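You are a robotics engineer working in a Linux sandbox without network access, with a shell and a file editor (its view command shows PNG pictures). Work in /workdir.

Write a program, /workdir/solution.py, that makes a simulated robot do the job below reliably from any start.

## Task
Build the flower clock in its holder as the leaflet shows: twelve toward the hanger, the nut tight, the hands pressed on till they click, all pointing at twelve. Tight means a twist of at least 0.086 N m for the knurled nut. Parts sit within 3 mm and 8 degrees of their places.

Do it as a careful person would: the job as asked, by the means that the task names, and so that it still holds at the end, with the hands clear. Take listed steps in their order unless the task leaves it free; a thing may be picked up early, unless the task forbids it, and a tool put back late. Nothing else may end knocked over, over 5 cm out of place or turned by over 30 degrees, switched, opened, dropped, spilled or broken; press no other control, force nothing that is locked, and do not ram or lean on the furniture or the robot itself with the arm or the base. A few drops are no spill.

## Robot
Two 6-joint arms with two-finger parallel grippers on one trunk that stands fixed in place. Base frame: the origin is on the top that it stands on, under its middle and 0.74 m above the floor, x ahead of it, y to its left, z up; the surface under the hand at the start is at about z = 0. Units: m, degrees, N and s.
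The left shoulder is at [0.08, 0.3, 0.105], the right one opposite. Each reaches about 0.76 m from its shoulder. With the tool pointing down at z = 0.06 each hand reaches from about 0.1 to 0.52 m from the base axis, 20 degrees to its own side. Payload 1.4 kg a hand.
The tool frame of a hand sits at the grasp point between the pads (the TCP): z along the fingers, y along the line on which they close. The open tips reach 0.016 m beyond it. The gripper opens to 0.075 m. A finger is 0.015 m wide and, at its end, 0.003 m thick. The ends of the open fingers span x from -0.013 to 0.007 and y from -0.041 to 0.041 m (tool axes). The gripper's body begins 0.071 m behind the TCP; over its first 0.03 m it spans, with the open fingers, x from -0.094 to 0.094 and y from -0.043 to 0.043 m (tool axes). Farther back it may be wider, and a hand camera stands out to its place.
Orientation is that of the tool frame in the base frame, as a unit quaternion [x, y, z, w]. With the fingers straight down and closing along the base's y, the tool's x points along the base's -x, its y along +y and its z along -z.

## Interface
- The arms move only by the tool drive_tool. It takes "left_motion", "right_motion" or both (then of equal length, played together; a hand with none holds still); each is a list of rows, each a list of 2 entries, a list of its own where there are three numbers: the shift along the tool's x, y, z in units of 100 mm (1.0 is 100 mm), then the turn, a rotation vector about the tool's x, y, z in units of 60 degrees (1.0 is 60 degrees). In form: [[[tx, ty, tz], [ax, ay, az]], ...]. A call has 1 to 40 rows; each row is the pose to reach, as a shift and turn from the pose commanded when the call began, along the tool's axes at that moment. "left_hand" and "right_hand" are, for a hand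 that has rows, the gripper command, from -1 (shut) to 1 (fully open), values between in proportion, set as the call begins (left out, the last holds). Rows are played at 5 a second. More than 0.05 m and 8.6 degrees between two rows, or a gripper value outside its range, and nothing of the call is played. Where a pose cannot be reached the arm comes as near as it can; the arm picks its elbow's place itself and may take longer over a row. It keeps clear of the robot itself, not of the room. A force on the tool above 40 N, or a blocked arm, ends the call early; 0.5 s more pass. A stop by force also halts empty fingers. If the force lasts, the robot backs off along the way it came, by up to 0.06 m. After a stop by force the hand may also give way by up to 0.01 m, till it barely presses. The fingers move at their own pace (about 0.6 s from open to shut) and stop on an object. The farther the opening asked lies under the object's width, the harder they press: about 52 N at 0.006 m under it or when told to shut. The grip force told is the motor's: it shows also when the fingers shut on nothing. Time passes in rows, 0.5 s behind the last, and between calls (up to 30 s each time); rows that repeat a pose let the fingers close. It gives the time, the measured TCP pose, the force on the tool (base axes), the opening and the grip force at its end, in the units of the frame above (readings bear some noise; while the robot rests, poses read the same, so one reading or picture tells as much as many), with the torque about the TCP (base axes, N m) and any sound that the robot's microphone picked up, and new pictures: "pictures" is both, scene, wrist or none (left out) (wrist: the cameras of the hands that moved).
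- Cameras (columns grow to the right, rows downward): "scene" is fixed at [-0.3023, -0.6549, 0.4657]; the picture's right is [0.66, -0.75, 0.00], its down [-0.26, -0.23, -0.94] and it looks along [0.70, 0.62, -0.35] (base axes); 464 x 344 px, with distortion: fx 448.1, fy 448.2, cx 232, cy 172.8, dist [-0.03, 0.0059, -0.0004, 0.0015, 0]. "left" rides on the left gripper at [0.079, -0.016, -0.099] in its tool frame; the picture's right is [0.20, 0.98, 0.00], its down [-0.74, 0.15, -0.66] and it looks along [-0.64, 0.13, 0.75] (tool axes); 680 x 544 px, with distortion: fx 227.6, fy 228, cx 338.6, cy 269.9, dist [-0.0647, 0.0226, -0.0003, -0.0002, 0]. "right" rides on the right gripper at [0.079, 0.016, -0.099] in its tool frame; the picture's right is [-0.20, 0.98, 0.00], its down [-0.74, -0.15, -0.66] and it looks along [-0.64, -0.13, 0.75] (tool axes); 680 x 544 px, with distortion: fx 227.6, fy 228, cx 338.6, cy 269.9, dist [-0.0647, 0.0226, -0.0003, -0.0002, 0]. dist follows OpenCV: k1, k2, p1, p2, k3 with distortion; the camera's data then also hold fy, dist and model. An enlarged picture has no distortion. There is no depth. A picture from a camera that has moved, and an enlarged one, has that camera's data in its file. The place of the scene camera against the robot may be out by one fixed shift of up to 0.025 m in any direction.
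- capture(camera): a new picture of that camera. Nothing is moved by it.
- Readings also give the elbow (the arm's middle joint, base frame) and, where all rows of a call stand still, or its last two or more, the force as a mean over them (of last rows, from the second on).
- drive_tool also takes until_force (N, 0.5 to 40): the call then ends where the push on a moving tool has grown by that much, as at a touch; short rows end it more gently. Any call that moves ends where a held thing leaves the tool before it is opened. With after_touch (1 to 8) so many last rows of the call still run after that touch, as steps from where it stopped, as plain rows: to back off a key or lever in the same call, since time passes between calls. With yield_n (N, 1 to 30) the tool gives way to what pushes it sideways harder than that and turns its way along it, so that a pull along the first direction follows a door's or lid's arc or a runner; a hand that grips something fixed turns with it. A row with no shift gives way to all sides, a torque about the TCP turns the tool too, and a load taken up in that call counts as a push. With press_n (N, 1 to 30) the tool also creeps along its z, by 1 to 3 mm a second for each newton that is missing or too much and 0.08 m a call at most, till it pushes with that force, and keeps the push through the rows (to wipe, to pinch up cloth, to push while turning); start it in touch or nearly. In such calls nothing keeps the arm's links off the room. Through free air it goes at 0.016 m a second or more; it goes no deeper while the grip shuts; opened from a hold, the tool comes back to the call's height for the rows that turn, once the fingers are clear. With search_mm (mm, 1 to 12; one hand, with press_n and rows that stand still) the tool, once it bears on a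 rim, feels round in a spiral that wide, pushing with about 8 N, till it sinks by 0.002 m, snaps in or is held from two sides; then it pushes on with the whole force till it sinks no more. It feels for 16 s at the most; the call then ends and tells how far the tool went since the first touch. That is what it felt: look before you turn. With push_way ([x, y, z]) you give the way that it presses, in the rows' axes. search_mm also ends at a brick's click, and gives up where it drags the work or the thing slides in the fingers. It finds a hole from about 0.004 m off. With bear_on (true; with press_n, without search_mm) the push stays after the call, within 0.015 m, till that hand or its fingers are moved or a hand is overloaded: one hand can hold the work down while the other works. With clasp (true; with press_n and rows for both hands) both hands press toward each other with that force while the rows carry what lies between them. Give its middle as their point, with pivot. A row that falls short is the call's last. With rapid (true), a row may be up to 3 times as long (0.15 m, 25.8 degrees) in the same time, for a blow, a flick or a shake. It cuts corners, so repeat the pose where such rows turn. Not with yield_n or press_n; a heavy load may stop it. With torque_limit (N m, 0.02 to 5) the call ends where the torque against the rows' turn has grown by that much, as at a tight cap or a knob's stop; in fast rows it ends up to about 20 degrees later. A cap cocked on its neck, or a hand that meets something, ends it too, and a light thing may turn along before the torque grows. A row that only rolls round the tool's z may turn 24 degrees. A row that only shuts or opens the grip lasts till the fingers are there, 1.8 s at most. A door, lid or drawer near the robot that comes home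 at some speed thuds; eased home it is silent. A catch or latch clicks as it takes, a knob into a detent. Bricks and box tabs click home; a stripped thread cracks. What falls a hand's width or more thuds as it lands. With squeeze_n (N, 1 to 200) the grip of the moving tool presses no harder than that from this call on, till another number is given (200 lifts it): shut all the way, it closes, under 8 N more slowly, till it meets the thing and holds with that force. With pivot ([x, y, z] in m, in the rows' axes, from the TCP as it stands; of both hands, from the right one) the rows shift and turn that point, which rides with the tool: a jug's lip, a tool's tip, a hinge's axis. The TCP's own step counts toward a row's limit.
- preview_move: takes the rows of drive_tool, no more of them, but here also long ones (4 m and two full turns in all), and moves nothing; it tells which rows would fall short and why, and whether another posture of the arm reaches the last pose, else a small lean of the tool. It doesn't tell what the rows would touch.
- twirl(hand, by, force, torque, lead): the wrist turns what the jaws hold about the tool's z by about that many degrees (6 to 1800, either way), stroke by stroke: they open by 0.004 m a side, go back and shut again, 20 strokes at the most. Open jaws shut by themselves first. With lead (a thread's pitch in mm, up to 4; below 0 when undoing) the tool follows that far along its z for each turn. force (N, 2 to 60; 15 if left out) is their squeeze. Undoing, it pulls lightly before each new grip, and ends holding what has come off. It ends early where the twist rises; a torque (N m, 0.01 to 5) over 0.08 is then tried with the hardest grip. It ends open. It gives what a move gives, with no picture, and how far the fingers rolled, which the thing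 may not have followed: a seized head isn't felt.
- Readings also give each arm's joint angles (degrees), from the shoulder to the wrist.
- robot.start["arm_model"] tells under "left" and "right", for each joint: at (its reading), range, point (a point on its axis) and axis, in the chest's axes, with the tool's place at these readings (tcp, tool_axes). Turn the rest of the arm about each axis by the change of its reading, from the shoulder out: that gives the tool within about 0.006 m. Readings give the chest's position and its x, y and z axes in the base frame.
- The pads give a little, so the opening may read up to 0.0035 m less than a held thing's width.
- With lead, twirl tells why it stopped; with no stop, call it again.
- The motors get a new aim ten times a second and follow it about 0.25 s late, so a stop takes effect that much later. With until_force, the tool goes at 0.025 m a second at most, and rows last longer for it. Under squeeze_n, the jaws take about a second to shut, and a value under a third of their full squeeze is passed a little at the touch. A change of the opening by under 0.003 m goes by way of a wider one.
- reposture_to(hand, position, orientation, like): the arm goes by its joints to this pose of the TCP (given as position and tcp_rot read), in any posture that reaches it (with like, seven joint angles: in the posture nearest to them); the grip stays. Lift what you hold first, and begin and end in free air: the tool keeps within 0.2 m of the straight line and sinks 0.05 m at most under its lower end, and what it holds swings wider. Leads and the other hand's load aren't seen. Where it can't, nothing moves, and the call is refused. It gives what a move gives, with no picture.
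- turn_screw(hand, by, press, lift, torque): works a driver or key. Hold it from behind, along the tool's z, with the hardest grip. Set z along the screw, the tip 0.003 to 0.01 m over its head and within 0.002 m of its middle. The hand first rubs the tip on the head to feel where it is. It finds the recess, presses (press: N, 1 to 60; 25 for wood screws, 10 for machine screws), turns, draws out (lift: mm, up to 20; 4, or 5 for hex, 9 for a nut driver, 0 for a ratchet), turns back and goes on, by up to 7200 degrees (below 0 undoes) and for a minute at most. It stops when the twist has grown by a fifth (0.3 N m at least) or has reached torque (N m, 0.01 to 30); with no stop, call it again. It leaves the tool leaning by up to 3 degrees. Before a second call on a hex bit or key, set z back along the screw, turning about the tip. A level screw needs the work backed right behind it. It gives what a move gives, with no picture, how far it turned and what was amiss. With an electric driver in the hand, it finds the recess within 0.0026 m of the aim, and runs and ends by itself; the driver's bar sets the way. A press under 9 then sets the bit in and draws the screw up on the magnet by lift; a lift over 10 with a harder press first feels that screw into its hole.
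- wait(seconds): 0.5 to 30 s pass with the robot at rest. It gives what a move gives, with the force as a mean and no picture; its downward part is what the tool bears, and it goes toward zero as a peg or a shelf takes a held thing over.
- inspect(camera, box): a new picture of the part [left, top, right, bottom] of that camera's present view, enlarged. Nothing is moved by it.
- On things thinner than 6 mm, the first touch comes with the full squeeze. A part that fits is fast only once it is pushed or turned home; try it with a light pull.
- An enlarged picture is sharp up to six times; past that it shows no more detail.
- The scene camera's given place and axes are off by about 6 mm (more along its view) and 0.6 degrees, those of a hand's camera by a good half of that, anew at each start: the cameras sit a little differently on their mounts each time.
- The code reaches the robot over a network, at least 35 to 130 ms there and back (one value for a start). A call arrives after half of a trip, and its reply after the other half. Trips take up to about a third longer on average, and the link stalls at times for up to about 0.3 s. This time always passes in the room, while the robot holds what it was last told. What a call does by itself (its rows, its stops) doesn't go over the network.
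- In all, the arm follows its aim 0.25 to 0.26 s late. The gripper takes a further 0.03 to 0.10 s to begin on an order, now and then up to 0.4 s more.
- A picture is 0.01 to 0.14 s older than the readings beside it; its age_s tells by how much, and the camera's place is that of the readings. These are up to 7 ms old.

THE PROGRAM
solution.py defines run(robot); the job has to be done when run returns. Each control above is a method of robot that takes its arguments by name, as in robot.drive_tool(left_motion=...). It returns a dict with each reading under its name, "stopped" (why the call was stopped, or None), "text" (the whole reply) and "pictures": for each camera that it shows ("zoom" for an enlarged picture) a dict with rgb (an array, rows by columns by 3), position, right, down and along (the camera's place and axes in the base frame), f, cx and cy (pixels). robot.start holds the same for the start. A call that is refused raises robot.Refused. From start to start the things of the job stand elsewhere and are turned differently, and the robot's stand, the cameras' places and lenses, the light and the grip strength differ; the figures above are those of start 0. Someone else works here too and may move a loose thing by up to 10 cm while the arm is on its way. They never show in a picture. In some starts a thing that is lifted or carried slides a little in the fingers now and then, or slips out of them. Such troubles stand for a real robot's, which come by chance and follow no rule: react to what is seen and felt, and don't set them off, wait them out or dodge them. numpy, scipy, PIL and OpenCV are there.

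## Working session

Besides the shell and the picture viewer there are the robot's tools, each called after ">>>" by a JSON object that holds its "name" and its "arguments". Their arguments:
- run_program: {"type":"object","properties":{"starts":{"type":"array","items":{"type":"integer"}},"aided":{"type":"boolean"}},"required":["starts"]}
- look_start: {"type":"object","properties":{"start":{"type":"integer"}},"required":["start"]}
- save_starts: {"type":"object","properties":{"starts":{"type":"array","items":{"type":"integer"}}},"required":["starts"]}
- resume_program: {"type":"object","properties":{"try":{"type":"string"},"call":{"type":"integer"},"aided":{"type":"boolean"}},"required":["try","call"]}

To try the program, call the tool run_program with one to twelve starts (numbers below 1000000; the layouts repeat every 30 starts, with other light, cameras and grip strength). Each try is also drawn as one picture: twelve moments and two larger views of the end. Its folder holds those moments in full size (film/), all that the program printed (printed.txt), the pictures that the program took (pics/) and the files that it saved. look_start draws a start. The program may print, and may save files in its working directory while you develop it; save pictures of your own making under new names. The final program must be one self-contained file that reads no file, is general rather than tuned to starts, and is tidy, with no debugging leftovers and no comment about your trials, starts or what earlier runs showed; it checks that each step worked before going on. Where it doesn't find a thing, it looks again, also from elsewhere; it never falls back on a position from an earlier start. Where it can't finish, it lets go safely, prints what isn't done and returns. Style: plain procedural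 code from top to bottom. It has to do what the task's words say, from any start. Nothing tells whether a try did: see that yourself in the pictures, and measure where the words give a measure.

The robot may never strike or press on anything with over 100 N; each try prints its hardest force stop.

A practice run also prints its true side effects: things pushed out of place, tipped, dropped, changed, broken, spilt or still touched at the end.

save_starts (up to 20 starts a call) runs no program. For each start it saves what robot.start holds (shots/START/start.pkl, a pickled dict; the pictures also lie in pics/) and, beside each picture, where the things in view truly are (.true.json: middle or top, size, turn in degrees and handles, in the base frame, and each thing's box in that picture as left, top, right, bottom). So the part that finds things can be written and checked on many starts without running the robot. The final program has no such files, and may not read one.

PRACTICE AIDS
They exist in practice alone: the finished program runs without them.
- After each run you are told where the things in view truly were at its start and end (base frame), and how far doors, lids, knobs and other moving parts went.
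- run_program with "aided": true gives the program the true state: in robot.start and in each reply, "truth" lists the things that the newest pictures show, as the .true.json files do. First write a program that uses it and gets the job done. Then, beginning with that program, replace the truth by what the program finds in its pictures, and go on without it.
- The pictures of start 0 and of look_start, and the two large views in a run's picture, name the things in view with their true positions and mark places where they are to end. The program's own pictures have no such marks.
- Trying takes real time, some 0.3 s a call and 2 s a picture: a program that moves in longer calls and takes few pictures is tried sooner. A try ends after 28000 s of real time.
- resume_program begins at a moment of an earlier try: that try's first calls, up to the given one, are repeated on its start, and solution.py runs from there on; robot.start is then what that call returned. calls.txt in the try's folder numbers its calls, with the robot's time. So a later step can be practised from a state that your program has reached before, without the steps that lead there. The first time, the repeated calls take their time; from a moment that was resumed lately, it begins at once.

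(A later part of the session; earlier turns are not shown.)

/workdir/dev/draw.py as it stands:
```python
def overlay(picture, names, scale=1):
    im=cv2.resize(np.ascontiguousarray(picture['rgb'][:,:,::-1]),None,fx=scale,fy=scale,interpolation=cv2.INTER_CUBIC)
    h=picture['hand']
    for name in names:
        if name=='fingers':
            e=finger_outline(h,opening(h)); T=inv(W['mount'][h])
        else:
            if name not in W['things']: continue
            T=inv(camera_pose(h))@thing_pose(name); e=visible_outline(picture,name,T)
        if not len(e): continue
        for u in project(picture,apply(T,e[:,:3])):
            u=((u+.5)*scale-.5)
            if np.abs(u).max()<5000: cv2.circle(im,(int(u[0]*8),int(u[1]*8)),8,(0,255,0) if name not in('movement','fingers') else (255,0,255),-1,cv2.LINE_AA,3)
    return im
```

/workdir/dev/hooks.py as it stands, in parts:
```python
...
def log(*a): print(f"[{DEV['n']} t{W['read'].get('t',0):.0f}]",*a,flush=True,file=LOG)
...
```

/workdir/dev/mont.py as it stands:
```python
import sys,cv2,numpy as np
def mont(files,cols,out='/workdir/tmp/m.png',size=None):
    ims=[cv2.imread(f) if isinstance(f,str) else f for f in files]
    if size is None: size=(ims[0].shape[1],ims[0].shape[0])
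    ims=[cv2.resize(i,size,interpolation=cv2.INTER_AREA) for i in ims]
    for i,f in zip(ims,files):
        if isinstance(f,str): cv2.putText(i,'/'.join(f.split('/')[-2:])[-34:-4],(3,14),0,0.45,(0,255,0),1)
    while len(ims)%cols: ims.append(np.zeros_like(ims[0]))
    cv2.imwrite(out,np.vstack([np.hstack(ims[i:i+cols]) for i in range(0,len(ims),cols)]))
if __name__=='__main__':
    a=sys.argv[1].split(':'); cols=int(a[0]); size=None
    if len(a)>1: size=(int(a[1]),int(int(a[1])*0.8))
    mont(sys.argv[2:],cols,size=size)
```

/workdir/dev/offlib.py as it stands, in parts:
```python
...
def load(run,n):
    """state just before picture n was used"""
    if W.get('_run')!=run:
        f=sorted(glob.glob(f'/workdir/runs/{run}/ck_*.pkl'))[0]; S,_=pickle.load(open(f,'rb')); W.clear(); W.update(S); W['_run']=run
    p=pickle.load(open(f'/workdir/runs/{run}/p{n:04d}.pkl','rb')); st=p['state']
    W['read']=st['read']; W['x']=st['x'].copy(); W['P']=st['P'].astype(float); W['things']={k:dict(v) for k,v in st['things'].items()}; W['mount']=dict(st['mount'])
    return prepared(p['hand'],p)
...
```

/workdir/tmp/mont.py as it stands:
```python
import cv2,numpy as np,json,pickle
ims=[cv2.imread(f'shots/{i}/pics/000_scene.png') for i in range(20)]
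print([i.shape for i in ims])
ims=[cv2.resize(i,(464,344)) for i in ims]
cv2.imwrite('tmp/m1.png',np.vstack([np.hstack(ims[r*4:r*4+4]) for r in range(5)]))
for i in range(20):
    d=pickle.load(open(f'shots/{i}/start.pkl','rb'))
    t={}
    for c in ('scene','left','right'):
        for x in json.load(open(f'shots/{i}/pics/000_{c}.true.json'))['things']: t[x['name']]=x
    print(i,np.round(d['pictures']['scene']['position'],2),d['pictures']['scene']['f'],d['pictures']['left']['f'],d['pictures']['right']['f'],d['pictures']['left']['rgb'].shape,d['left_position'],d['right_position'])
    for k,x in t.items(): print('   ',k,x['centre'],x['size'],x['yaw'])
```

>>> {"name": "run_program", "arguments": {"starts": [0,1,2,3,4,5,9,14], "aided": true}}

```text
start 0: the program ran to its end; ended at 82 s after 74 calls; force stops 0; side effects: clock hanger is still touched; picture: runs/016_start0/film.png
truly, at the start (base frame, m): steel hanger middle [0.291, 0.374, 0.021], turned -76.0 degrees; rubber gasket middle [0.399, 0.4, 0.021], turned -76.0 degrees; dial spacer middle [0.381, -0.286, 0.012], turned -74.0 degrees; flowered dial middle [0.326, 0.254, 0.064], turned -76.0 degrees; brass washer middle [0.304, -0.25, 0.021], turned -82.0 degrees; knurled nut middle [0.244, -0.258, 0.024], turned -82.0 degrees; hour hand middle [0.28, -0.309, 0.023], turned -82.0 degrees; minute hand middle [0.295, -0.368, 0.023], turned -82.0 degrees; second hand middle [0.305, -0.427, 0.023], turned -82.0 degrees; dial board middle [0.348, 0.311, 0.034], turned -76.0 degrees; hands board middle [0.315, -0.335, 0.012], turned -82.0 degrees; clock movement middle [0.355, -0.01, 0.067], turned -90.0 degrees; clock leaflet middle [0.604, -0.068, 0.133], turned -87.0 degrees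; clock holder middle [0.355, -0.01, 0.024], turned -90.0 degrees; cork block middle [0.615, 0.61, 0.018], turned -102.0 degrees; cd spindle middle [0.625, -0.63, 0.043], turned 90.0 degrees
truly, at the end (base frame, m): steel hanger middle [0.375, -0.01, 0.098], turned -90.0 degrees; dial spacer middle [0.381, -0.286, 0.012], turned -74.0 degrees; flowered dial middle [0.326, 0.254, 0.064], turned -76.0 degrees; brass washer middle [0.304, -0.25, 0.021], turned -82.0 degrees; knurled nut middle [0.244, -0.258, 0.024], turned -82.0 degrees; hour hand middle [0.28, -0.309, 0.023], turned -82.0 degrees; minute hand middle [0.295, -0.368, 0.023], turned -82.0 degrees; second hand middle [0.305, -0.427, 0.023], turned -82.0 degrees; clock movement middle [0.355, -0.01, 0.067], turned -90.0 degrees; clock holder middle [0.355, -0.01, 0.024], turned -90.0 degrees; clock leaflet middle [0.604, -0.068, 0.133], turned -87.0 degrees; hands board middle [0.315, -0.335, 0.012], turned -82.0 degrees; dial board middle [0.348, 0.311, 0.034], turned -76.0 degrees
EXC Unfinished('the right hand has no place to look from')

start 1: the program ran to its end; ended at 303 s after 290 calls; force stops 0; side effects: none; picture: runs/016_start1/film.png
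truly, at the start (base frame, m): steel hanger middle [0.316, 0.408, 0.021], turned -117.0 degrees; rubber gasket middle [0.415, 0.358, 0.021], turned -117.0 degrees; dial spacer middle [0.47, -0.253, 0.012], turned -29.0 degrees; flowered dial middle [0.265, 0.293, 0.064], turned -117.0 degrees; brass washer middle [0.399, -0.175, 0.021], turned -90.0 degrees; knurled nut middle [0.339, -0.175, 0.024], turned -90.0 degrees; hour hand middle [0.368, -0.23, 0.023], turned -90.0 degrees; minute hand middle [0.376, -0.29, 0.023], turned -90.0 degrees; second hand middle [0.377, -0.35, 0.023], turned -90.0 degrees; hands board middle [0.4, -0.26, 0.012], turned -90.0 degrees; dial board middle [0.319, 0.322, 0.034], turned -117.0 degrees; clock movement middle [0.355, -0.01, 0.067], turned -90.0 degrees; clock holder middle [0.355, -0.01, 0.024], turned -90.0 degrees; clock leaflet middle [0.634, -0.022, 0.133], turned -90.0 degrees; cork block middle [0.615, 0.61, 0.018], turned -102.0 degrees; cd spindle middle [0.625, -0.63, 0.043], turned 90.0 degrees
truly, at the end (base frame, m): steel hanger middle [0.374, -0.01, 0.057], turned -89.0 degrees; dial spacer middle [0.355, -0.01, 0.064], turned 0.0 degrees; flowered dial middle [0.265, 0.293, 0.064], turned -117.0 degrees; knurled nut middle [0.339, -0.175, 0.024], turned -90.0 degrees; hour hand middle [0.368, -0.23, 0.023], turned -90.0 degrees; minute hand middle [0.376, -0.29, 0.023], turned -90.0 degrees; second hand middle [0.377, -0.35, 0.023], turned -90.0 degrees; clock movement middle [0.355, -0.01, 0.067], turned -90.0 degrees; clock holder middle [0.355, -0.01, 0.024], turned -90.0 degrees; clock leaflet middle [0.634, -0.022, 0.133], turned -90.0 degrees; hands board middle [0.4, -0.26, 0.012], turned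 -90.0 degrees; dial board middle [0.319, 0.322, 0.034], turned -117.0 degrees
retry dial spacer; retry dial spacer; MISHAP the dial spacer slipped out of the fingers; retry dial spacer; EXC Unfinished('dial spacer')

start 2: the program ran to its end; ended at 303 s after 303 calls; force stops 0; side effects: none; picture: runs/016_start2/film.png
truly, at the start (base frame, m): steel hanger middle [0.329, 0.452, 0.021], turned -120.0 degrees; rubber gasket middle [0.425, 0.396, 0.021], turned -120.0 degrees; dial spacer middle [0.228, 0.003, 0.004], turned -65.0 degrees; flowered dial middle [0.271, 0.341, 0.064], turned -120.0 degrees; brass washer middle [0.368, -0.203, 0.021], turned -111.0 degrees; knurled nut middle [0.312, -0.182, 0.024], turned -111.0 degrees; hour hand middle [0.32, -0.243, 0.023], turned -111.0 degrees; minute hand middle [0.305, -0.302, 0.023], turned -111.0 degrees; second hand middle [0.285, -0.359, 0.023], turned -111.0 degrees; hands board middle [0.338, -0.283, 0.012], turned -111.0 degrees; dial board middle [0.327, 0.366, 0.034], turned -120.0 degrees; clock movement middle [0.355, 0.04, 0.067], turned -90.0 degrees; clock holder middle [0.355, 0.04, 0.024], turned -90.0 degrees; clock leaflet middle [0.608, 0.001, 0.133], turned -93.0 degrees; cd spindle middle [0.625, -0.58, 0.043], turned 90.0 degrees; cork block middle [0.615, 0.66, 0.018], turned -102.0 degrees
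truly, at the end (base frame, m): steel hanger middle [0.374, 0.04, 0.057], turned -90.0 degrees; dial spacer middle [0.356, 0.041, 0.064], turned -41.0 degrees; flowered dial middle [0.272, 0.34, 0.064], turned -120.0 degrees; brass washer middle [0.368, -0.203, 0.021], turned -111.0 degrees; knurled nut middle [0.312, -0.182, 0.024], turned -111.0 degrees; hour hand middle [0.32, -0.243, 0.023], turned -111.0 degrees; minute hand middle [0.305, -0.302, 0.023], turned -111.0 degrees; second hand middle [0.285, -0.359, 0.023], turned -111.0 degrees; clock movement middle [0.356, 0.04, 0.067], turned -90.0 degrees; clock holder middle [0.355, 0.04, 0.024], turned -90.0 degrees; clock leaflet middle [0.608, 0.001, 0.133], turned -93.0 degrees; hands board middle [0.338, -0.283, 0.012], turned -111.0 degrees; dial board middle [0.327, 0.366, 0.034], turned -120.0 degrees
retry dial spacer; retry dial spacer; retry dial spacer; EXC Unfinished('dial spacer')

start 3: the program ran to its end; ended at 305 s after 318 calls; force stops 0; side effects: clock spacer is still touched; picture: runs/016_start3/film.png
truly, at the start (base frame, m): steel hanger middle [0.364, 0.446, 0.021], turned -127.0 degrees; rubber gasket middle [0.453, 0.379, 0.021], turned -127.0 degrees; dial spacer middle [0.462, -0.002, 0.004], turned 97.0 degrees; flowered dial middle [0.294, 0.343, 0.064], turned -127.0 degrees; brass washer middle [0.332, -0.166, 0.021], turned -67.0 degrees; knurled nut middle [0.276, -0.189, 0.024], turned -67.0 degrees; hour hand middle [0.324, -0.229, 0.023], turned -67.0 degrees; minute hand middle [0.354, -0.281, 0.023], turned -67.0 degrees; second hand middle [0.379, -0.336, 0.023], turned -67.0 degrees; hands board middle [0.365, -0.244, 0.012],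 turned -67.0 degrees; dial board middle [0.352, 0.362, 0.034], turned -127.0 degrees; clock movement middle [0.355, 0.09, 0.067], turned -90.0 degrees; clock holder middle [0.355, 0.09, 0.024], turned -90.0 degrees; clock leaflet middle [0.632, 0.084, 0.133], turned -91.0 degrees; cd spindle middle [0.625, -0.53, 0.043], turned 90.0 degrees; disc board middle [0.485, -0.225, -0.281], turned -90.0 degrees
truly, at the end (base frame, m): steel hanger middle [0.374, 0.091, 0.057], turned -90.0 degrees; rubber gasket middle [0.355, 0.091, 0.058], turned 129.0 degrees; dial spacer middle [0.357, 0.089, 0.103], turned 78.0 degrees; brass washer middle [0.332, -0.166, 0.021], turned -67.0 degrees; knurled nut middle [0.276, -0.189, 0.024], turned -67.0 degrees; hour hand middle [0.324, -0.229, 0.023], turned -67.0 degrees; minute hand middle [0.354, -0.281, 0.023], turned -67.0 degrees; second hand middle [0.379, -0.336, 0.023], turned -67.0 degrees; clock movement middle [0.355, 0.09, 0.067], turned -90.0 degrees; clock holder middle [0.355, 0.09, 0.024], turned -90.0 degrees; clock leaflet middle [0.632, 0.084, 0.133], turned -91.0 degrees; dial board middle [0.351, 0.362, 0.034], turned -127.0 degrees; hands board middle [0.365, -0.244, 0.012], turned -67.0 degrees
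retry dial spacer; retry dial spacer; EXC Unfinished('the right hand has no place to look from')

start 4: the program ran to its end; ended at 85 s after 73 calls; force stops 0; side effects: none; picture: runs/016_start4/film.png
truly, at the start (base frame, m): steel hanger middle [0.328, 0.301, 0.021], turned -83.0 degrees; rubber gasket middle [0.438, 0.314, 0.021], turned -83.0 degrees; dial spacer middle [0.324, -0.146, 0.004], turned 64.0 degrees; flowered dial middle [0.349, 0.178, 0.064], turned -83.0 degrees; brass washer middle [0.324, -0.242, 0.021], turned -78.0 degrees; knurled nut middle [0.266, -0.255, 0.024], turned -78.0 degrees; hour hand middle [0.305, -0.303, 0.023], turned -78.0 degrees; minute hand middle [0.324, -0.36, 0.023], turned -78.0 degrees; second hand middle [0.338, -0.418, 0.023], turned -78.0 degrees; dial board middle [0.377, 0.231, 0.034], turned -83.0 degrees; hands board middle [0.342, -0.326, 0.012], turned -78.0 degrees; clock movement middle [0.355, -0.01, 0.067], turned -90.0 degrees; clock holder middle [0.355, -0.01, 0.024], turned -90.0 degrees; clock leaflet middle [0.629, 0.072, 0.133], turned -90.0 degrees; cork block middle [0.615, 0.61, 0.018], turned -102.0 degrees; cd spindle middle [0.625, -0.63, 0.043], turned 90.0 degrees
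truly, at the end (base frame, m): steel hanger middle [0.328, 0.301, 0.021], turned -83.0 degrees; rubber gasket middle [0.438, 0.314, 0.021], turned -83.0 degrees; dial spacer middle [0.324, -0.146, 0.004], turned 64.0 degrees; flowered dial middle [0.349, 0.178, 0.064], turned -83.0 degrees; knurled nut middle [0.266, -0.255, 0.024], turned -78.0 degrees; hour hand middle [0.305, -0.303, 0.023], turned -78.0 degrees; minute hand middle [0.324, -0.36, 0.023], turned -78.0 degrees; second hand middle [0.338, -0.418, 0.023], turned -78.0 degrees; dial board middle [0.377, 0.231, 0.034], turned -83.0 degrees; hands board middle [0.342, -0.326, 0.012], turned -78.0 degrees; clock movement middle [0.355, -0.01, 0.067], turned -90.0 degrees; clock holder middle [0.355, -0.01, 0.024], turned -90.0 degrees; clock leaflet middle [0.629, 0.072, 0.133], turned -90.0 degrees; cork block middle [0.615, 0.61, 0.018], turned -102.0 degrees
MISHAP the fingers missed the steel hanger; retry steel hanger; MISHAP the fingers missed the steel hanger; retry steel hanger; MISHAP the fingers missed the steel hanger; retry steel hanger; EXC Unfinished('steel hanger')

start 5: the program ran to its end; ended at 339 s after 310 calls; force stops 0; side effects: none; picture: runs/016_start5/film.png
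truly, at the start (base frame, m): steel hanger middle [0.351, 0.586, 0.021], turned -120.0 degrees; rubber gasket middle [0.447, 0.531, 0.021], turned -120.0 degrees; dial spacer middle [0.171, -0.044, 0.004], turned -156.0 degrees; flowered dial middle [0.294, 0.474, 0.064], turned -120.0 degrees; knurled nut middle [0.317, 0.015, 0.024], turned -85.0 degrees; hour hand middle [0.35, -0.037, 0.023], turned -85.0 degrees; minute hand middle [0.362, -0.096, 0.023], turned -85.0 degrees; second hand middle [0.368, -0.156, 0.023], turned -85.0 degrees; dial board middle [0.35, 0.5, 0.034], turned -120.0 degrees; hands board middle [0.384, -0.064, 0.012], turned -85.0 degrees; cd spindle middle [0.625, -0.43, 0.043], turned 90.0 degrees; clock movement middle [0.355, 0.19, 0.067], turned -90.0 degrees; clock holder middle [0.355, 0.19, 0.024], turned -90.0 degrees
truly, at the end (base frame, m): steel hanger middle [0.375, 0.191, 0.057], turned -89.0 degrees; dial spacer middle [0.355, 0.19, 0.064], turned -97.0 degrees; flowered dial middle [0.294, 0.474, 0.064], turned -120.0 degrees; brass washer middle [0.376, 0.02, 0.021], turned -85.0 degrees; knurled nut middle [0.317, 0.015, 0.024], turned -85.0 degrees; hour hand middle [0.35, -0.037, 0.023], turned -85.0 degrees; minute hand middle [0.362, -0.096, 0.023], turned -85.0 degrees; second hand middle [0.368, -0.156, 0.023], turned -85.0 degrees; clock movement middle [0.356, 0.19, 0.067], turned -90.0 degrees; clock holder middle [0.355, 0.19, 0.024], turned -90.0 degrees; hands board middle [0.384, -0.064, 0.012], turned -85.0 degrees; clock leaflet middle [0.635, 0.113, 0.133], turned -91.0 degrees; dial board middle [0.35, 0.5, 0.034], turned -120.0 degrees
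retry dial spacer; retry dial spacer; retry dial spacer; EXC Unfinished('dial spacer')

start 9: the program ran to its end; ended at 259 s after 235 calls; force stops 0; side effects: none; picture: runs/016_start9/film.png
truly, at the start (base frame, m): steel hanger middle [0.261, 0.586, 0.021], turned -81.0 degrees; rubber gasket middle [0.37, 0.604, 0.021], turned -81.0 degrees; dial spacer middle [0.124, -0.038, 0.004], turned 149.0 degrees; flowered dial middle [0.287, 0.463, 0.064], turned -81.0 degrees; brass washer middle [0.371, -0.042, 0.021], turned -88.0 degrees; knurled nut middle [0.311, -0.044, 0.024], turned -88.0 degrees; hour hand middle [0.342, -0.098, 0.023], turned -88.0 degrees; minute hand middle [0.351, -0.157, 0.023], turned -88.0 degrees; second hand middle [0.355, -0.217, 0.023], turned -88.0 degrees; clock movement middle [0.355, 0.19, 0.067], turned -90.0 degrees; clock holder middle [0.355, 0.19, 0.024], turned -90.0 degrees; clock leaflet middle [0.604, 0.249, 0.133], turned -93.0 degrees; hands board middle [0.375, -0.127, 0.012], turned -88.0 degrees; dial board middle [0.313, 0.518, 0.034], turned -81.0 degrees; cd spindle middle [0.625, -0.43, 0.043], turned 90.0 degrees
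truly, at the end (base frame, m): steel hanger middle [0.373, 0.189, 0.057], turned -90.0 degrees; rubber gasket middle [0.354, 0.189, 0.058], turned -59.0 degrees; dial spacer middle [0.124, -0.038, 0.004], turned 149.0 degrees; flowered dial middle [0.287, 0.463, 0.064], turned -81.0 degrees; brass washer middle [0.371, -0.042, 0.021], turned -88.0 degrees; knurled nut middle [0.311, -0.044, 0.024], turned -88.0 degrees; hour hand middle [0.342, -0.098, 0.023], turned -88.0 degrees; minute hand middle [0.351, -0.157, 0.023], turned -88.0 degrees; second hand middle [0.355, -0.217, 0.023], turned -88.0 degrees; dial board middle [0.313, 0.518, 0.034], turned -81.0 degrees; hands board middle [0.375, -0.127, 0.012], turned -88.0 degrees; clock movement middle [0.355, 0.189, 0.067], turned -90.0 degrees; clock holder middle [0.355, 0.19, 0.024], turned -90.0 degrees
retry rubber gasket; EXC Unfinished('no way to grip the dial spacer')

start 14: the program ran to its end; ended at 81 s after 72 calls; force stops 0; side effects: clock hanger is still touched; picture: runs/016_start14/film.png
truly, at the start (base frame, m): steel hanger middle [0.345, 0.478, 0.021], turned -116.0 degrees; rubber gasket middle [0.445, 0.43, 0.021], turned -116.0 degrees; dial spacer middle [0.272, -0.257, 0.01], turned 141.0 degrees; flowered dial middle [0.296, 0.363, 0.064], turned -116.0 degrees; brass washer middle [0.345, -0.094, 0.021], turned -73.0 degrees; hour hand middle [0.331, -0.156, 0.023], turned -73.0 degrees; minute hand middle [0.355, -0.211, 0.023], turned -73.0 degrees; second hand middle [0.374, -0.268, 0.023], turned -73.0 degrees; dial board middle [0.349, 0.393, 0.034], turned -116.0 degrees; hands board middle [0.37, -0.175, 0.012], turned -73.0 degrees; clock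 movement middle [0.355, 0.09, 0.067], turned -90.0 degrees; clock holder middle [0.355, 0.09, 0.024], turned -90.0 degrees; cd spindle middle [0.625, -0.53, 0.043], turned 90.0 degrees; clock leaflet middle [0.634, 0.002, 0.133], turned -89.0 degrees
truly, at the end (base frame, m): steel hanger middle [0.374, 0.091, 0.1], turned -90.0 degrees; rubber gasket middle [0.445, 0.43, 0.021], turned -116.0 degrees; dial spacer middle [0.272, -0.257, 0.01], turned 141.0 degrees; flowered dial middle [0.296, 0.363, 0.064], turned -116.0 degrees; brass washer middle [0.345, -0.094, 0.021], turned -73.0 degrees; knurled nut middle [0.287, -0.111, 0.024], turned -73.0 degrees; hour hand middle [0.331, -0.156, 0.023], turned -73.0 degrees; second hand middle [0.374, -0.268, 0.023], turned -73.0 degrees; clock movement middle [0.355, 0.09, 0.067], turned -90.0 degrees; clock holder middle [0.355, 0.09, 0.024], turned -90.0 degrees; clock leaflet middle [0.634, 0.002, 0.133], turned -89.0 degrees; hands board middle [0.37, -0.175, 0.012], turned -73.0 degrees; dial board middle [0.349, 0.393, 0.034], turned -116.0 degrees
EXC Unfinished('the right hand has no place to look from')
```

```bash
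cd /workdir && cat > dev/lg.sh <<'E'
#!/bin/bash
# lg.sh run from to
awk -v a=$2 -v b=$3 '{n=substr($1,2)+0; if(substr($1,1,1)=="[") ok=(n>=a&&n<=b); if(ok) print}' /workdir/runs/$1/log.txt | grep -v 'set_opening\|  File\|\^\^' | sed 's/ t[0-9]*\]/]/; s/  */ /g; s/np.float64//g; s/np.int64//g; s/ ([0-9] calls)//; s/steel //; s/rubber //; s/dial spacer/spacer/; s/brass //; s/knurled //; s/flowered //; s/ right/ R/; s/ left/ L/' | cut -c1-${4:-200}
E
chmod +x dev/lg.sh; dev/lg.sh 016_start0 28 80; echo; dev/lg.sh 016_start4 10 40
```

```text
[28] move L -> miss[2.3 0.19 0.96] rot[ 0.17 -0.59 -0.01] 
[29] pic 29 l x3.6 hang+88
[29] study L hanger -> True 
[31] trim L -> True miss[-0.41 -0.16 -0.11] 
[34] pic 34 l x3.6 hang+87
[34] study L hanger -> True 
[35] move L -> miss[-3.14 -0.73 -1.61] rot[ 0.06 0.48 -0.13] hang xyz[-87.09 382.08 39.08] yaw13.8 tilt0.5 inhand[ 3.58 0.21 16.02] w29.1
[36] pic 36 l x3.6 hang+87
[36] study L hanger -> True hang xyz[-87.02 381.89 39.22] yaw13.6 tilt2.1 inhand[ 3.56 0.2 16.08] w29.1
[39] travel L -> hang xyz[ -3.37 -2.53 105.52] yaw-0.3 tilt3.3 inhand[ 3.56 0.2 16.08] w29.1
[41] pic 40 l x1.0 H+93 M+80 dB+55 hB+90 dial+66
[41] pic 41 l x5.1 M+100 hang+80/78/76
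[41] study_shaft L hanger -> True hang xyz[ -3.5 -3.74 100.88] yaw-0.5 tilt1.9 inhand[ 3.54 0.21 16.09] w29.1
[44] pic 43 l x1.0 H+90 M+71 dB-51 hB+61 dial+73
[44] pic 44 l x4.9 M+91 hang+84/78/78
[44] study_shaft L hanger -> True hang xyz[-1.15 -1.5 97.15] yaw-0.4 tilt2.3 inhand[ 3.52 0.21 16.11] w29.1
[47] trim L -> True miss[ 0.09 -0.21 -0.54] hang xyz[ 0.09 -0.21 96.61] yaw-0.2 tilt2.3 inhand[ 3.52 0.21 16.11] w29.1
[53] sink L -> True dz-2.6 lag[-0.02 1. -0.17 0.08 0.19 0.11] hang xyz[-0.88 0.19 80.94] yaw-0.4 tilt0.6 inhand[ 3.52 0.21 16.11] w29.1
[55] pic 54 l x1.0 H+90 M+74 dB+57 hB+77 dial+73
[55] pic 55 l x4.6 M+89 hang+31/67/89
[55] study_shaft L hanger -> True hang xyz[ 0.35 0.69 81.42] yaw-0.2 tilt3.0 inhand[ 3.28 0.25 16.51] w29.1
[63] trim L -> True miss[-0.15 0.12 -0.05] hang xyz[-0.15 0.12 81.37] yaw-0.3 tilt2.8 inhand[ 3.28 0.25 16.51] w29.1
[67] sink L -> False dz3.5 lag[ 0.04 2.08 0.09 -0.06 0.17 0.01] hang xyz[-0.31 -0.08 80.52] yaw-0.3 tilt3.0 inhand[ 3.28 0.25 16.51] w29.1
[68] pic 68 l x4.6 M+93 hang+91
[68] study_shaft L hanger -> True hang xyz[-0.4 0.41 80.55] yaw-0.3 tilt3.1 inhand[ 3.29 0.24 16.48] w29.1
[69] move L -> miss[-0.62 0.99 0.43] rot[-0.1 0.11 0.01] hang xyz[ -1.05 1.43 106.43] yaw-0.2 tilt3.2 inhand[ 3.29 0.24 16.48] w29.1
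[71] pic 70 l x1.0 H+95 M+88 dB+56 hB+97 dial+64
[71] pic 71 l x5.1 M+92 hang+66/82/82
[71] study_shaft L hanger -> True hang xyz[ -0.37 1.36 106.69] yaw-0.3 tilt3.7 inhand[ 3.07 0.25 16.57] w29.1
[74] pic 73 l x1.0 H+90 M+68 dB+58 hB+89 dial+69
[74] pic 74 l x5.0 M-41 hang+79/79/77
[74] study_shaft L hanger -> True hang xyz[-1.59 1. 98.75] yaw0.1 tilt2.6 inhand[ 3.01 0.27 16.66] w29.1
Traceback (most recent call last):
<run_path>.Unfinished: the R hand has no place to look from

[11] travel L -> 
[15] pic 12 l x1.0 H+86 M+79 dB+75 hB+96 dial+94
[15] travel R -> 
[16] pic 16 r x1.0 H+84 M+68 dB-50 hB-53 dial-0
[16] choose_top_grip hanger -> ((1.1466447702006635), 'left', 0, 10) 
[19] travel R -> 
[22] travel L -> 
[24] pic 23 l x1.0 dB-52 dial+79 hang+79
[24] pic 24 l x4.0 hang+89
[24] study L hanger -> True 
[25] move L -> miss[-0.49 -0.16 -1.55] rot[-0.21 0.02 0.05] 
[27] pic 26 l x1.0 dB+85 dial+86 hang+76
[27] pic 27 l x3.6 hang+63/90
[27] study L hanger -> True 
[28] move L -> miss[ 0.13 0.39 -0.43] rot[-0.06 0.02 0.16] 
[29] pic 29 l x3.6 hang+90
[29] study L hanger -> True 
[32] trim L -> True miss[0.29 0.11 0.35] 
[35] pic 35 l x3.6 hang+85
[35] study L hanger -> True 
[37] move L -> miss[-1.39 0.11 -1.33] rot[-0. 0.02 0. ] 
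[37] MISHAP the fingers missed the hanger
[37] TRUTH hanger: c[328. 301. 21.] z[0.02, 0.021] yaw-83.0 tilt0 
[37] choose_top_grip hanger -> ((1.146967542001482), 'left', 0, 10) 
[40] travel L -> 
```

```bash
cd /workdir && cat > dev/t1.py <<'E'
exec(open('/workdir/dev/offlib.py').read())
for run,n in (('016_start4',35),('016_start0',34)):
    p=pickle.load(open(f'/workdir/runs/{run}/p{n:04d}.pkl','rb')); r=p['state']['read']; print({k:v for k,v in r.items() if 'width' in k or 'grip' in k})
E
python3 dev/t1.py; rm -f tmp/m.png; python3 dev/mont.py 3:560 runs/016_start4/v0029.jpg runs/016_start4/v0035.jpg runs/016_start0/v0036.jpg runs/016_start0/v0044.jpg runs/016_start0/v0055.jpg runs/016_start0/v0068.jpg; dev/lg.sh 016_start14 38 68 170
```

```text
{'left_width': 0.0002, 'left_grip_force': 10.8, 'right_width': 0.0751, 'right_grip_force': 0.0}
{'left_width': 0.0291, 'left_grip_force': 19.5, 'right_width': 0.0753, 'right_grip_force': 0.1}
[40] travel L -> hang xyz[ -1.64 -1.29 101.16] yaw-0.8 tilt3.8 inhand[ 4.25 0.5 15.82] w29.1
[42] pic 41 l x1.0 H+97 M+83 dB+69 hB-50 dial-53
[42] pic 42 l x5.3 M+89 hang+78/90
[42] study_shaft L hanger -> True hang xyz[ -5.05 -1.74 102.91] yaw-1.1 tilt4.5 inhand[ 4.19 0.37 15.55] w29.1
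[45] pic 44 l x1.0 H+97 M+84 dB+75 hB-53 dial+60
[45] pic 45 l x5.2 M+92 hang+89
[45] study_shaft L hanger -> True hang xyz[ 0.07 1.07 105.94] yaw0.2 tilt4.5 inhand[ 4.21 0.36 15.51] w29.1
[46] trim L -> True miss[-0.42 0.26 0.28] hang xyz[ -0.42 0.26 106.22] yaw0.1 tilt4.5 inhand[ 4.21 0.36 15.51] w29.1
[51] sink L -> True dz0.3 lag[ 0.06 1.13 -0.07 0.01 0.08 0.03] hang xyz[-0.73 0.82 83.77] yaw0.0 tilt0.7 inhand[ 4.21 0.36 15.51] w29.1
[53] pic 52 l x1.0 H+97 M+56 dB+83 hB+57 dial+57
[53] pic 53 l x4.8 M+92 hang+92
[53] study_shaft L hanger -> True hang xyz[-0.77 1.55 84.34] yaw0.3 tilt0.7 inhand[ 4.48 0.33 15.35] w29.1
[61] trim L -> False miss[ 0.65 -0.61 0.23] hang xyz[ 0.66 -0.6 84.57] yaw0.3 tilt0.6 inhand[ 4.48 0.33 15.35] w29.1
[65] sink L -> False dz3.7 lag[ 0.08 1.88 -0.04 0. 0.06 0.16] hang xyz[ 0.55 -0.01 80.72] yaw0.2 tilt0.7 inhand[ 4.48 0.33 15.35] w29.1
[66] pic 66 l x4.7 M+84 hang+91
[66] study_shaft L hanger -> True hang xyz[ 0.49 0.19 80.67] yaw0.2 tilt0.8 inhand[ 4.53 0.33 15.37] w29.1
[67] move L -> miss[-0.37 0.25 -1.41] rot[ 0. 0.12 -0. ] hang xyz[ 0.08 0.45 104.59] yaw0.2 tilt1.0 inhand[ 4.53 0.33 15.37] w29.1
```

View /workdir/tmp/m.png

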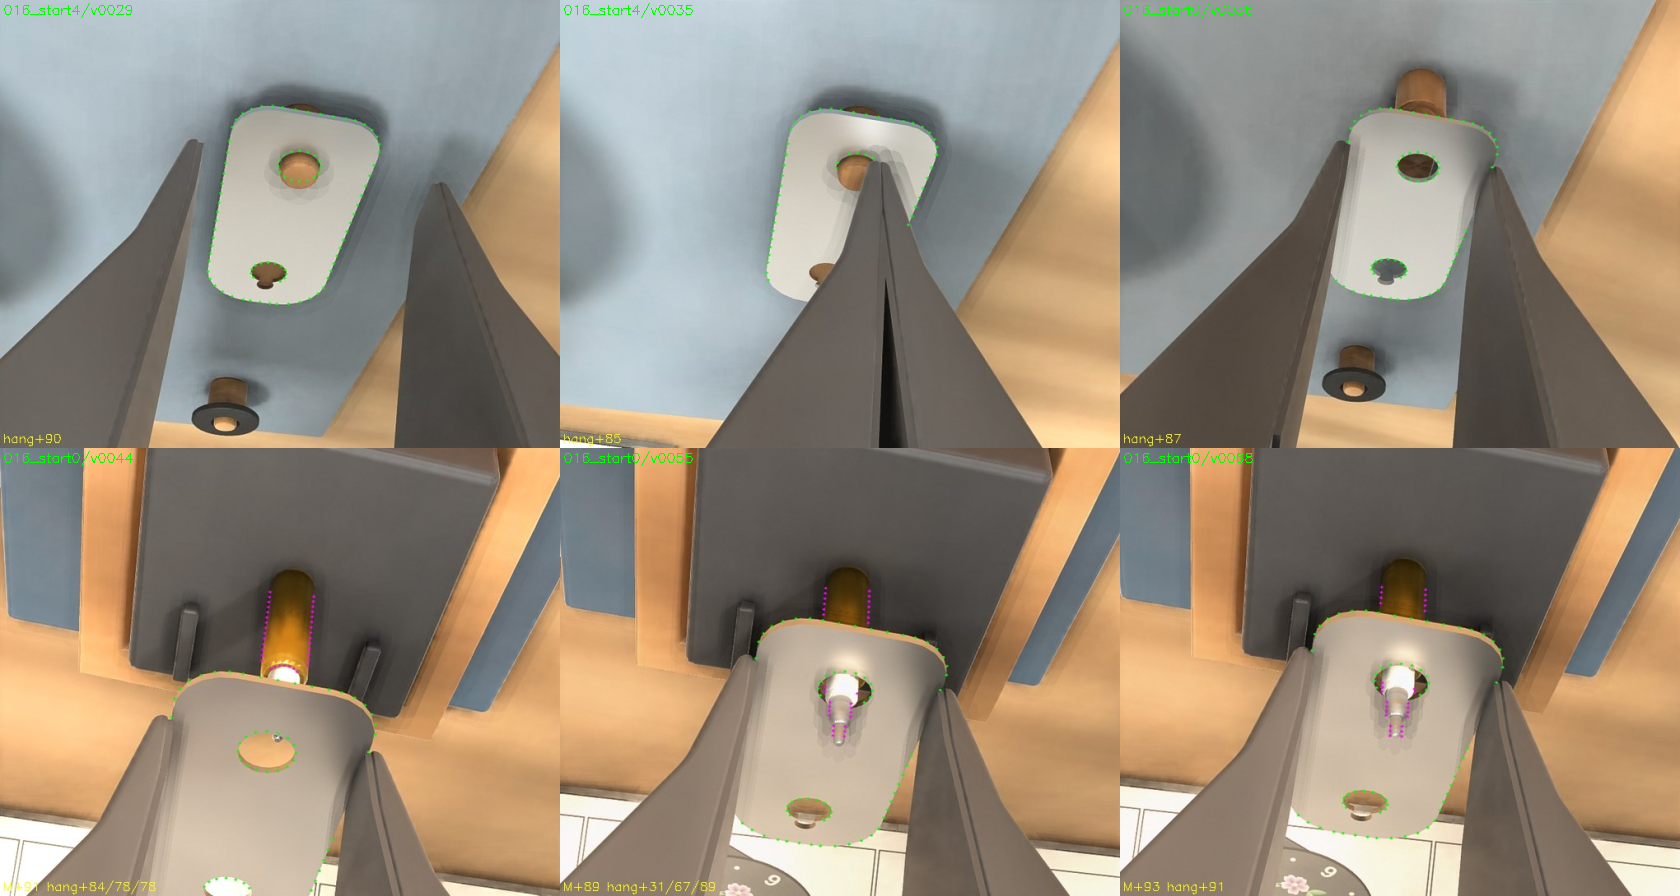

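```bash
cd /workdir && for s in 1 2 3 5 9; do echo == $s; grep -h 'STEP\|MISHAP\|TRUTH\|choose_top\|sink' runs/016_start$s/log.txt | sed 's/ t[0-9]*\]/]/; s/  */ /g; s/np.float64//g; s/np.int64//g; s/ ([0-9]* calls)//; s/inhand.*//; s/lag\[[^]]*\]//; s/steel //; s/rubber //; s/dial spacer/spacer/' | cut -c1-110 | head -24; done
```

```text
== 1
[16] choose_top_grip hanger -> ((1.1356459707599365), 'left', 0, 10) 
[53] sink left -> True dz-1.3  hang xyz[-1.15 0.45 82.2 ] yaw0.1 tilt0.7 
[65] sink left -> True dz-0.2  hang xyz[-1.07 0.82 76.76] yaw0.4 tilt1.6 
[75] sink left -> False dz0.8  hang xyz[-1.84 0.43 58.26] yaw-0.1 tilt0.4 
[80] STEP hanger True xyz[-0.07 0.38 56.97] yaw0.5 tilt0.6
[80] TRUTH hanger: c[374. -10. 57.] z[0.056, 0.057] yaw-89.0 tilt0 
[80] choose_top_grip gasket -> ((1.1990336641000756), 'left', (30), 10) 
[126] sink left -> True dz-0.4  gask xyz[-0.96 0.79 83.08] yaw-80.1 tilt1.3 
[136] sink left -> True dz-4.5  gask xyz[-0.7 -0.28 72.54] yaw-80.1 tilt1.6 
[146] sink left -> False dz0.6  gask xyz[-0.87 0. 58.6 ] yaw-80.1 tilt0.7 
[151] STEP gasket True xyz[ 0.6 -0.15 58.05] yaw-80.1 tilt0.5
[151] TRUTH gasket: c[356. -10. 58.] z[0.057, 0.06] yaw-168.0 tilt0 
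[151] choose_top_grip spacer -> ((0.898717672002981), 'right', (0), 25) 
[189] sink right -> True dz-4.0  spac xyz[-0.37 -1.03 79.51] yaw40.3 tilt0.3 
[201] sink right -> True dz-2.8  spac xyz[-0.75 -0.21 74.17] yaw40.5 tilt1.1 
[208] sink right -> True dz0.4  spac xyz[-2.16 -0.78 60.39] yaw40.0 tilt1.2 
[213] STEP spacer False xyz[-1.77 -0.4 61.85] yaw40.0 tilt0.8
[213] TRUTH spacer: c[354. -9. 64.] z[0.06, 0.068] yaw3.0 tilt0 
[213] choose_top_grip spacer -> ((1.1998514887698402), 'left', (-90), 10) 
[258] sink left -> True dz-4.0  spac xyz[-0.24 0.22 79.54] yaw39.7 tilt0.1 
[263] sink left -> True dz-2.8  spac xyz[ 0.04 0.87 74.25] yaw39.9 tilt0.8 
[267] sink left -> True dz0.2  spac xyz[-1.29 1.89 60.22] yaw40.0 tilt0.8 
[272] STEP spacer False xyz[-1.03 1.24 62.65] yaw40.1 tilt1.1
[272] TRUTH spacer: c[355. -9. 64.] z[0.06, 0.068] yaw4.0 tilt0 
== 2
[16] choose_top_grip hanger -> ((1.1104812336860226), 'left', 0, 10) 
[60] sink left -> True dz-2.2  hang xyz[-1.29 0.18 81.31] yaw-0.5 tilt0.6 
[72] sink left -> True dz-0.5  hang xyz[-0.44 0.23 76.54] yaw-0.3 tilt1.1 
[80] sink left -> False dz1.3  hang xyz[-2.41 0.56 58.84] yaw0.1 tilt0.5 
[85] STEP hanger True xyz[-0.24 -0.45 55.93] yaw0.0 tilt1.2
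[85] TRUTH hanger: c[373. 39. 57.] z[0.056, 0.057] yaw-90.0 tilt0 
[85] choose_top_grip gasket -> ((1.1996836435069342), 'left', (45), 10) 
[125] sink left -> True dz0.4  gask xyz[-0.79 -0.26 83.86] yaw-90.2 tilt0.5 
[131] sink left -> True dz-1.5  gask xyz[-0.54 -0.04 75.53] yaw-90.0 tilt0.7 
[141] sink left -> True dz0.4  gask xyz[-1.47 0.65 58.39] yaw-90.3 tilt1.7 
[146] STEP gasket True xyz[ 0.26 0.29 57.46] yaw-90.3 tilt0.3
[146] TRUTH gasket: c[356. 41. 58.] z[0.057, 0.06] yaw171.0 tilt0 
[146] choose_top_grip spacer -> ((1.1996894224196055), 'left', (-60), 10) 
[178] sink left -> True dz-0.4  spac xyz[-0.37 1.02 83.05] yaw20.5 tilt1.1 
[186] sink left -> True dz-0.8  spac xyz[-0.94 0.57 76.19] yaw20.4 tilt0.8 
[192] sink left -> True dz0.2  spac xyz[-1.27 0.68 60.24] yaw20.1 tilt0.8 
[197] STEP spacer False xyz[-1.39 0.84 62.53] yaw20.2 tilt1.2
[197] TRUTH spacer: c[356. 40. 64.] z[0.06, 0.068] yaw-40.0 tilt0 
[197] choose_top_grip spacer -> ((1.199701757929479), 'left', (-60), 10) 
[225] sink left -> True dz-1.7  spac xyz[-0.96 0.48 81.81] yaw20.3 tilt0.4 
[237] sink left -> True dz-2.0  spac xyz[-1.66 0.86 75.05] yaw20.0 tilt0.5 
[248] sink left -> False dz1.1  spac xyz[-2.23 1.56 61.09] yaw19.9 tilt0.7 
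[253] STEP spacer False xyz[-1.38 1.28 62.86] yaw19.9 tilt1.0
[253] TRUTH spacer: c[355. 41. 64.] z[0.06, 0.068] yaw-40.0 tilt0 
== 3
[16] choose_top_grip hanger -> ((1.097904463520406), 'left', 0, 10) 
[52] sink left -> True dz-3.0  hang xyz[-1.64 -0.04 80.49] yaw-0.5 tilt1.0 
[64] sink left -> True dz-0.9  hang xyz[-0.56 -0.43 76.05] yaw-0.3 tilt0.6 
[70] sink left -> False dz1.3  hang xyz[-1.8 0.42 58.84] yaw-0.0 tilt0.3 
[75] STEP hanger True xyz[-0.21 -0.16 56.4 ] yaw1.0 tilt0.9
[75] TRUTH hanger: c[373. 90. 57.] z[0.056, 0.057] yaw-89.0 tilt0 
[75] choose_top_grip gasket -> ((1.122965313152084), 'left', (105), 10) 
[117] sink left -> True dz-3.0  gask xyz[-0.83 -0.18 80.47] yaw-139.8 tilt0.9 
[129] sink left -> True dz-1.6  gask xyz[-0.73 0.88 75.42] yaw-139.7 tilt0.7 
[137] sink left -> False dz1.2  gask xyz[-0.64 0.9 59.19] yaw-140.4 tilt0.4 
[142] STEP gasket True xyz[ 0.1 0.23 57.33] yaw-140.4 tilt0.6
[142] TRUTH gasket: c[355. 91. 58.] z[0.057, 0.06] yaw129.0 tilt0 
[142] choose_top_grip spacer -> ((0.9368781980992604), 'left', (0), 20) 
[194] sink left -> True dz-0.1  spac xyz[-0.13 -0.11 83.37] yaw-39.2 tilt1.6 
[207] sink left -> True dz-0.3  spac xyz[-0.9 0.59 76.71] yaw-39.3 tilt2.6 
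[211] sink left -> True dz0.3  spac xyz[-0.86 2.05 60.25] yaw-40.0 tilt0.6 
[216] STEP spacer False xyz[-1.8 1.44 62.38] yaw-40.0 tilt0.8
[216] TRUTH spacer: c[355. 91. 64.] z[0.06, 0.068] yaw68.0 tilt0 
[216] choose_top_grip spacer -> ((1.1993327689105173), 'left', (0), 10) 
[248] sink left -> True dz-0.2  spac xyz[-1.02 -0.95 83.3 ] yaw-30.2 tilt0.4 
[257] sink left -> True dz-3.4  spac xyz[-1.52 0.98 73.61] yaw-30.1 tilt1.5 
[266] sink left -> False dz1.0  spac xyz[-1.46 0.35 61.01] yaw-30.0 tilt1.0 
[271] STEP spacer False xyz[-1.38 0.66 63.67] yaw-30.0 tilt1.3
[271] TRUTH spacer: c[356. 90. 64.] z[0.06, 0.068] yaw78.0 tilt0 
== 5
[16] choose_top_grip hanger -> ((1.0656617815610685), 'left', 0, 10) 
[56] sink left -> True dz-1.0  hang xyz[-0.86 0.6 82.53] yaw-0.8 tilt1.5 
[65] sink left -> True dz0.2  hang xyz[-0.7 -0.18 77.15] yaw-0.6 tilt0.8 
[71] sink left -> False dz1.6  hang xyz[-0.84 -0.09 59.05] yaw0.5 tilt0.5 
[76] STEP hanger True xyz[ 0.08 0.1 57.06] yaw0.2 tilt0.6
[76] TRUTH hanger: c[374. 190. 57.] z[0.056, 0.057] yaw-90.0 tilt0 
[76] choose_top_grip gasket -> ((1.1948512587794908), 'left', (75), 10) 
[127] sink left -> True dz-2.7  gask xyz[-0.83 0.35 80.83] yaw-100.2 tilt0.1 
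[140] sink left -> True dz-0.3  gask xyz[-0.4 0.32 76.67] yaw-99.9 tilt0.9 
[146] sink left -> False dz2.7  gask xyz[-0.69 1.35 60.71] yaw-100.1 tilt0.4 
[151] STEP gasket True xyz[-0.78 0.62 56.77] yaw-100.0 tilt0.7
[151] TRUTH gasket: c[355. 191. 58.] z[0.057, 0.06] yaw170.0 tilt0 
[151] choose_top_grip spacer -> ((1.199329446415403), 'left', (-75), 10) 
[193] sink left -> True dz-0.4  spac xyz[ 0.18 0.78 83.09] yaw50.5 tilt0.9 
[198] sink left -> True dz-0.1  spac xyz[-0.36 0.64 76.94] yaw50.2 tilt2.5 
[207] sink left -> False dz1.2  spac xyz[-1.98 -0.38 61.19] yaw49.7 tilt1.0 
[212] STEP spacer False xyz[-1.86 0.45 62.98] yaw49.7 tilt1.3
[212] TRUTH spacer: c[356. 190. 64.] z[0.06, 0.068] yaw-105.0 tilt0 
[212] choose_top_grip spacer -> ((1.1993475751385614), 'left', (-75), 10) 
[242] sink left -> True dz-0.1  spac xyz[ 0.17 -0.17 83.39] yaw50.3 tilt0.8 
[251] sink left -> True dz0.3  spac xyz[-1.9 0.29 77.35] yaw50.2 tilt0.4 
[257] sink left -> False dz1.6  spac xyz[-1.99 0.78 61.61] yaw49.9 tilt0.7 
[262] STEP spacer False xyz[-1.79 0.44 63.03] yaw49.9 tilt1.3
[262] TRUTH spacer: c[356. 190. 64.] z[0.06, 0.068] yaw-96.0 tilt0 
== 9
[16] choose_top_grip hanger -> ((1.147284549857132), 'left', 0, 10) 
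[51] sink left -> True dz-0.1  hang xyz[-0.15 0.08 83.38] yaw-0.4 tilt1.5 
[60] sink left -> True dz0.3  hang xyz[-1.02 -0.39 77.34] yaw-0.5 tilt1.2 
[66] sink left -> False dz1.3  hang xyz[-1.74 -0.72 58.81] yaw-0.2 tilt0.9 
[71] STEP hanger True xyz[-0.19 -0.44 56.11] yaw0.1 tilt1.1
[71] TRUTH hanger: c[373. 189. 57.] z[0.056, 0.057] yaw-89.0 tilt0 
[71] choose_top_grip gasket -> ((1.1993645204461845), 'left', (30), 10) 
[112] sink left -> True dz-0.5  gask xyz[-1.22 -0.11 82.98] yaw-50.0 tilt0.9 
[125] sink left -> True dz-1.0  gask xyz[-0.32 -0.01 75.98] yaw-50.1 tilt0.7 
[132] sink left -> False dz1.2  gask xyz[-0.2 1.55 59.16] yaw-49.6 tilt0.6 
[137] STEP gasket False xyz[-1.08 0.47 59.2 ] yaw-49.4 tilt0.2
[137] TRUTH gasket: c[354. 190. 58.] z[0.057, 0.06] yaw-139.0 tilt0 
[137] choose_top_grip gasket -> ((0.9564169180848712), 'left', (-45), 10) 
[168] sink left -> True dz-0.2  gask xyz[-0.48 0.39 83.29] yaw20.6 tilt1.0 
[175] sink left -> True dz-2.4  gask xyz[-1.09 0.13 74.55] yaw20.3 tilt0.8 
[181] sink left -> True dz0.3  gask xyz[-1.74 0.11 58.33] yaw19.8 tilt0.4 
[186] STEP gasket True xyz[-0.22 -0.05 57.39] yaw19.9 tilt1.2
[186] TRUTH gasket: c[354. 189. 58.] z[0.057, 0.06] yaw-59.0 tilt0 
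[235] choose_top_grip spacer -> 
 ok=step(name); log('STEP',name,ok,rel(name)); tr(name)
```

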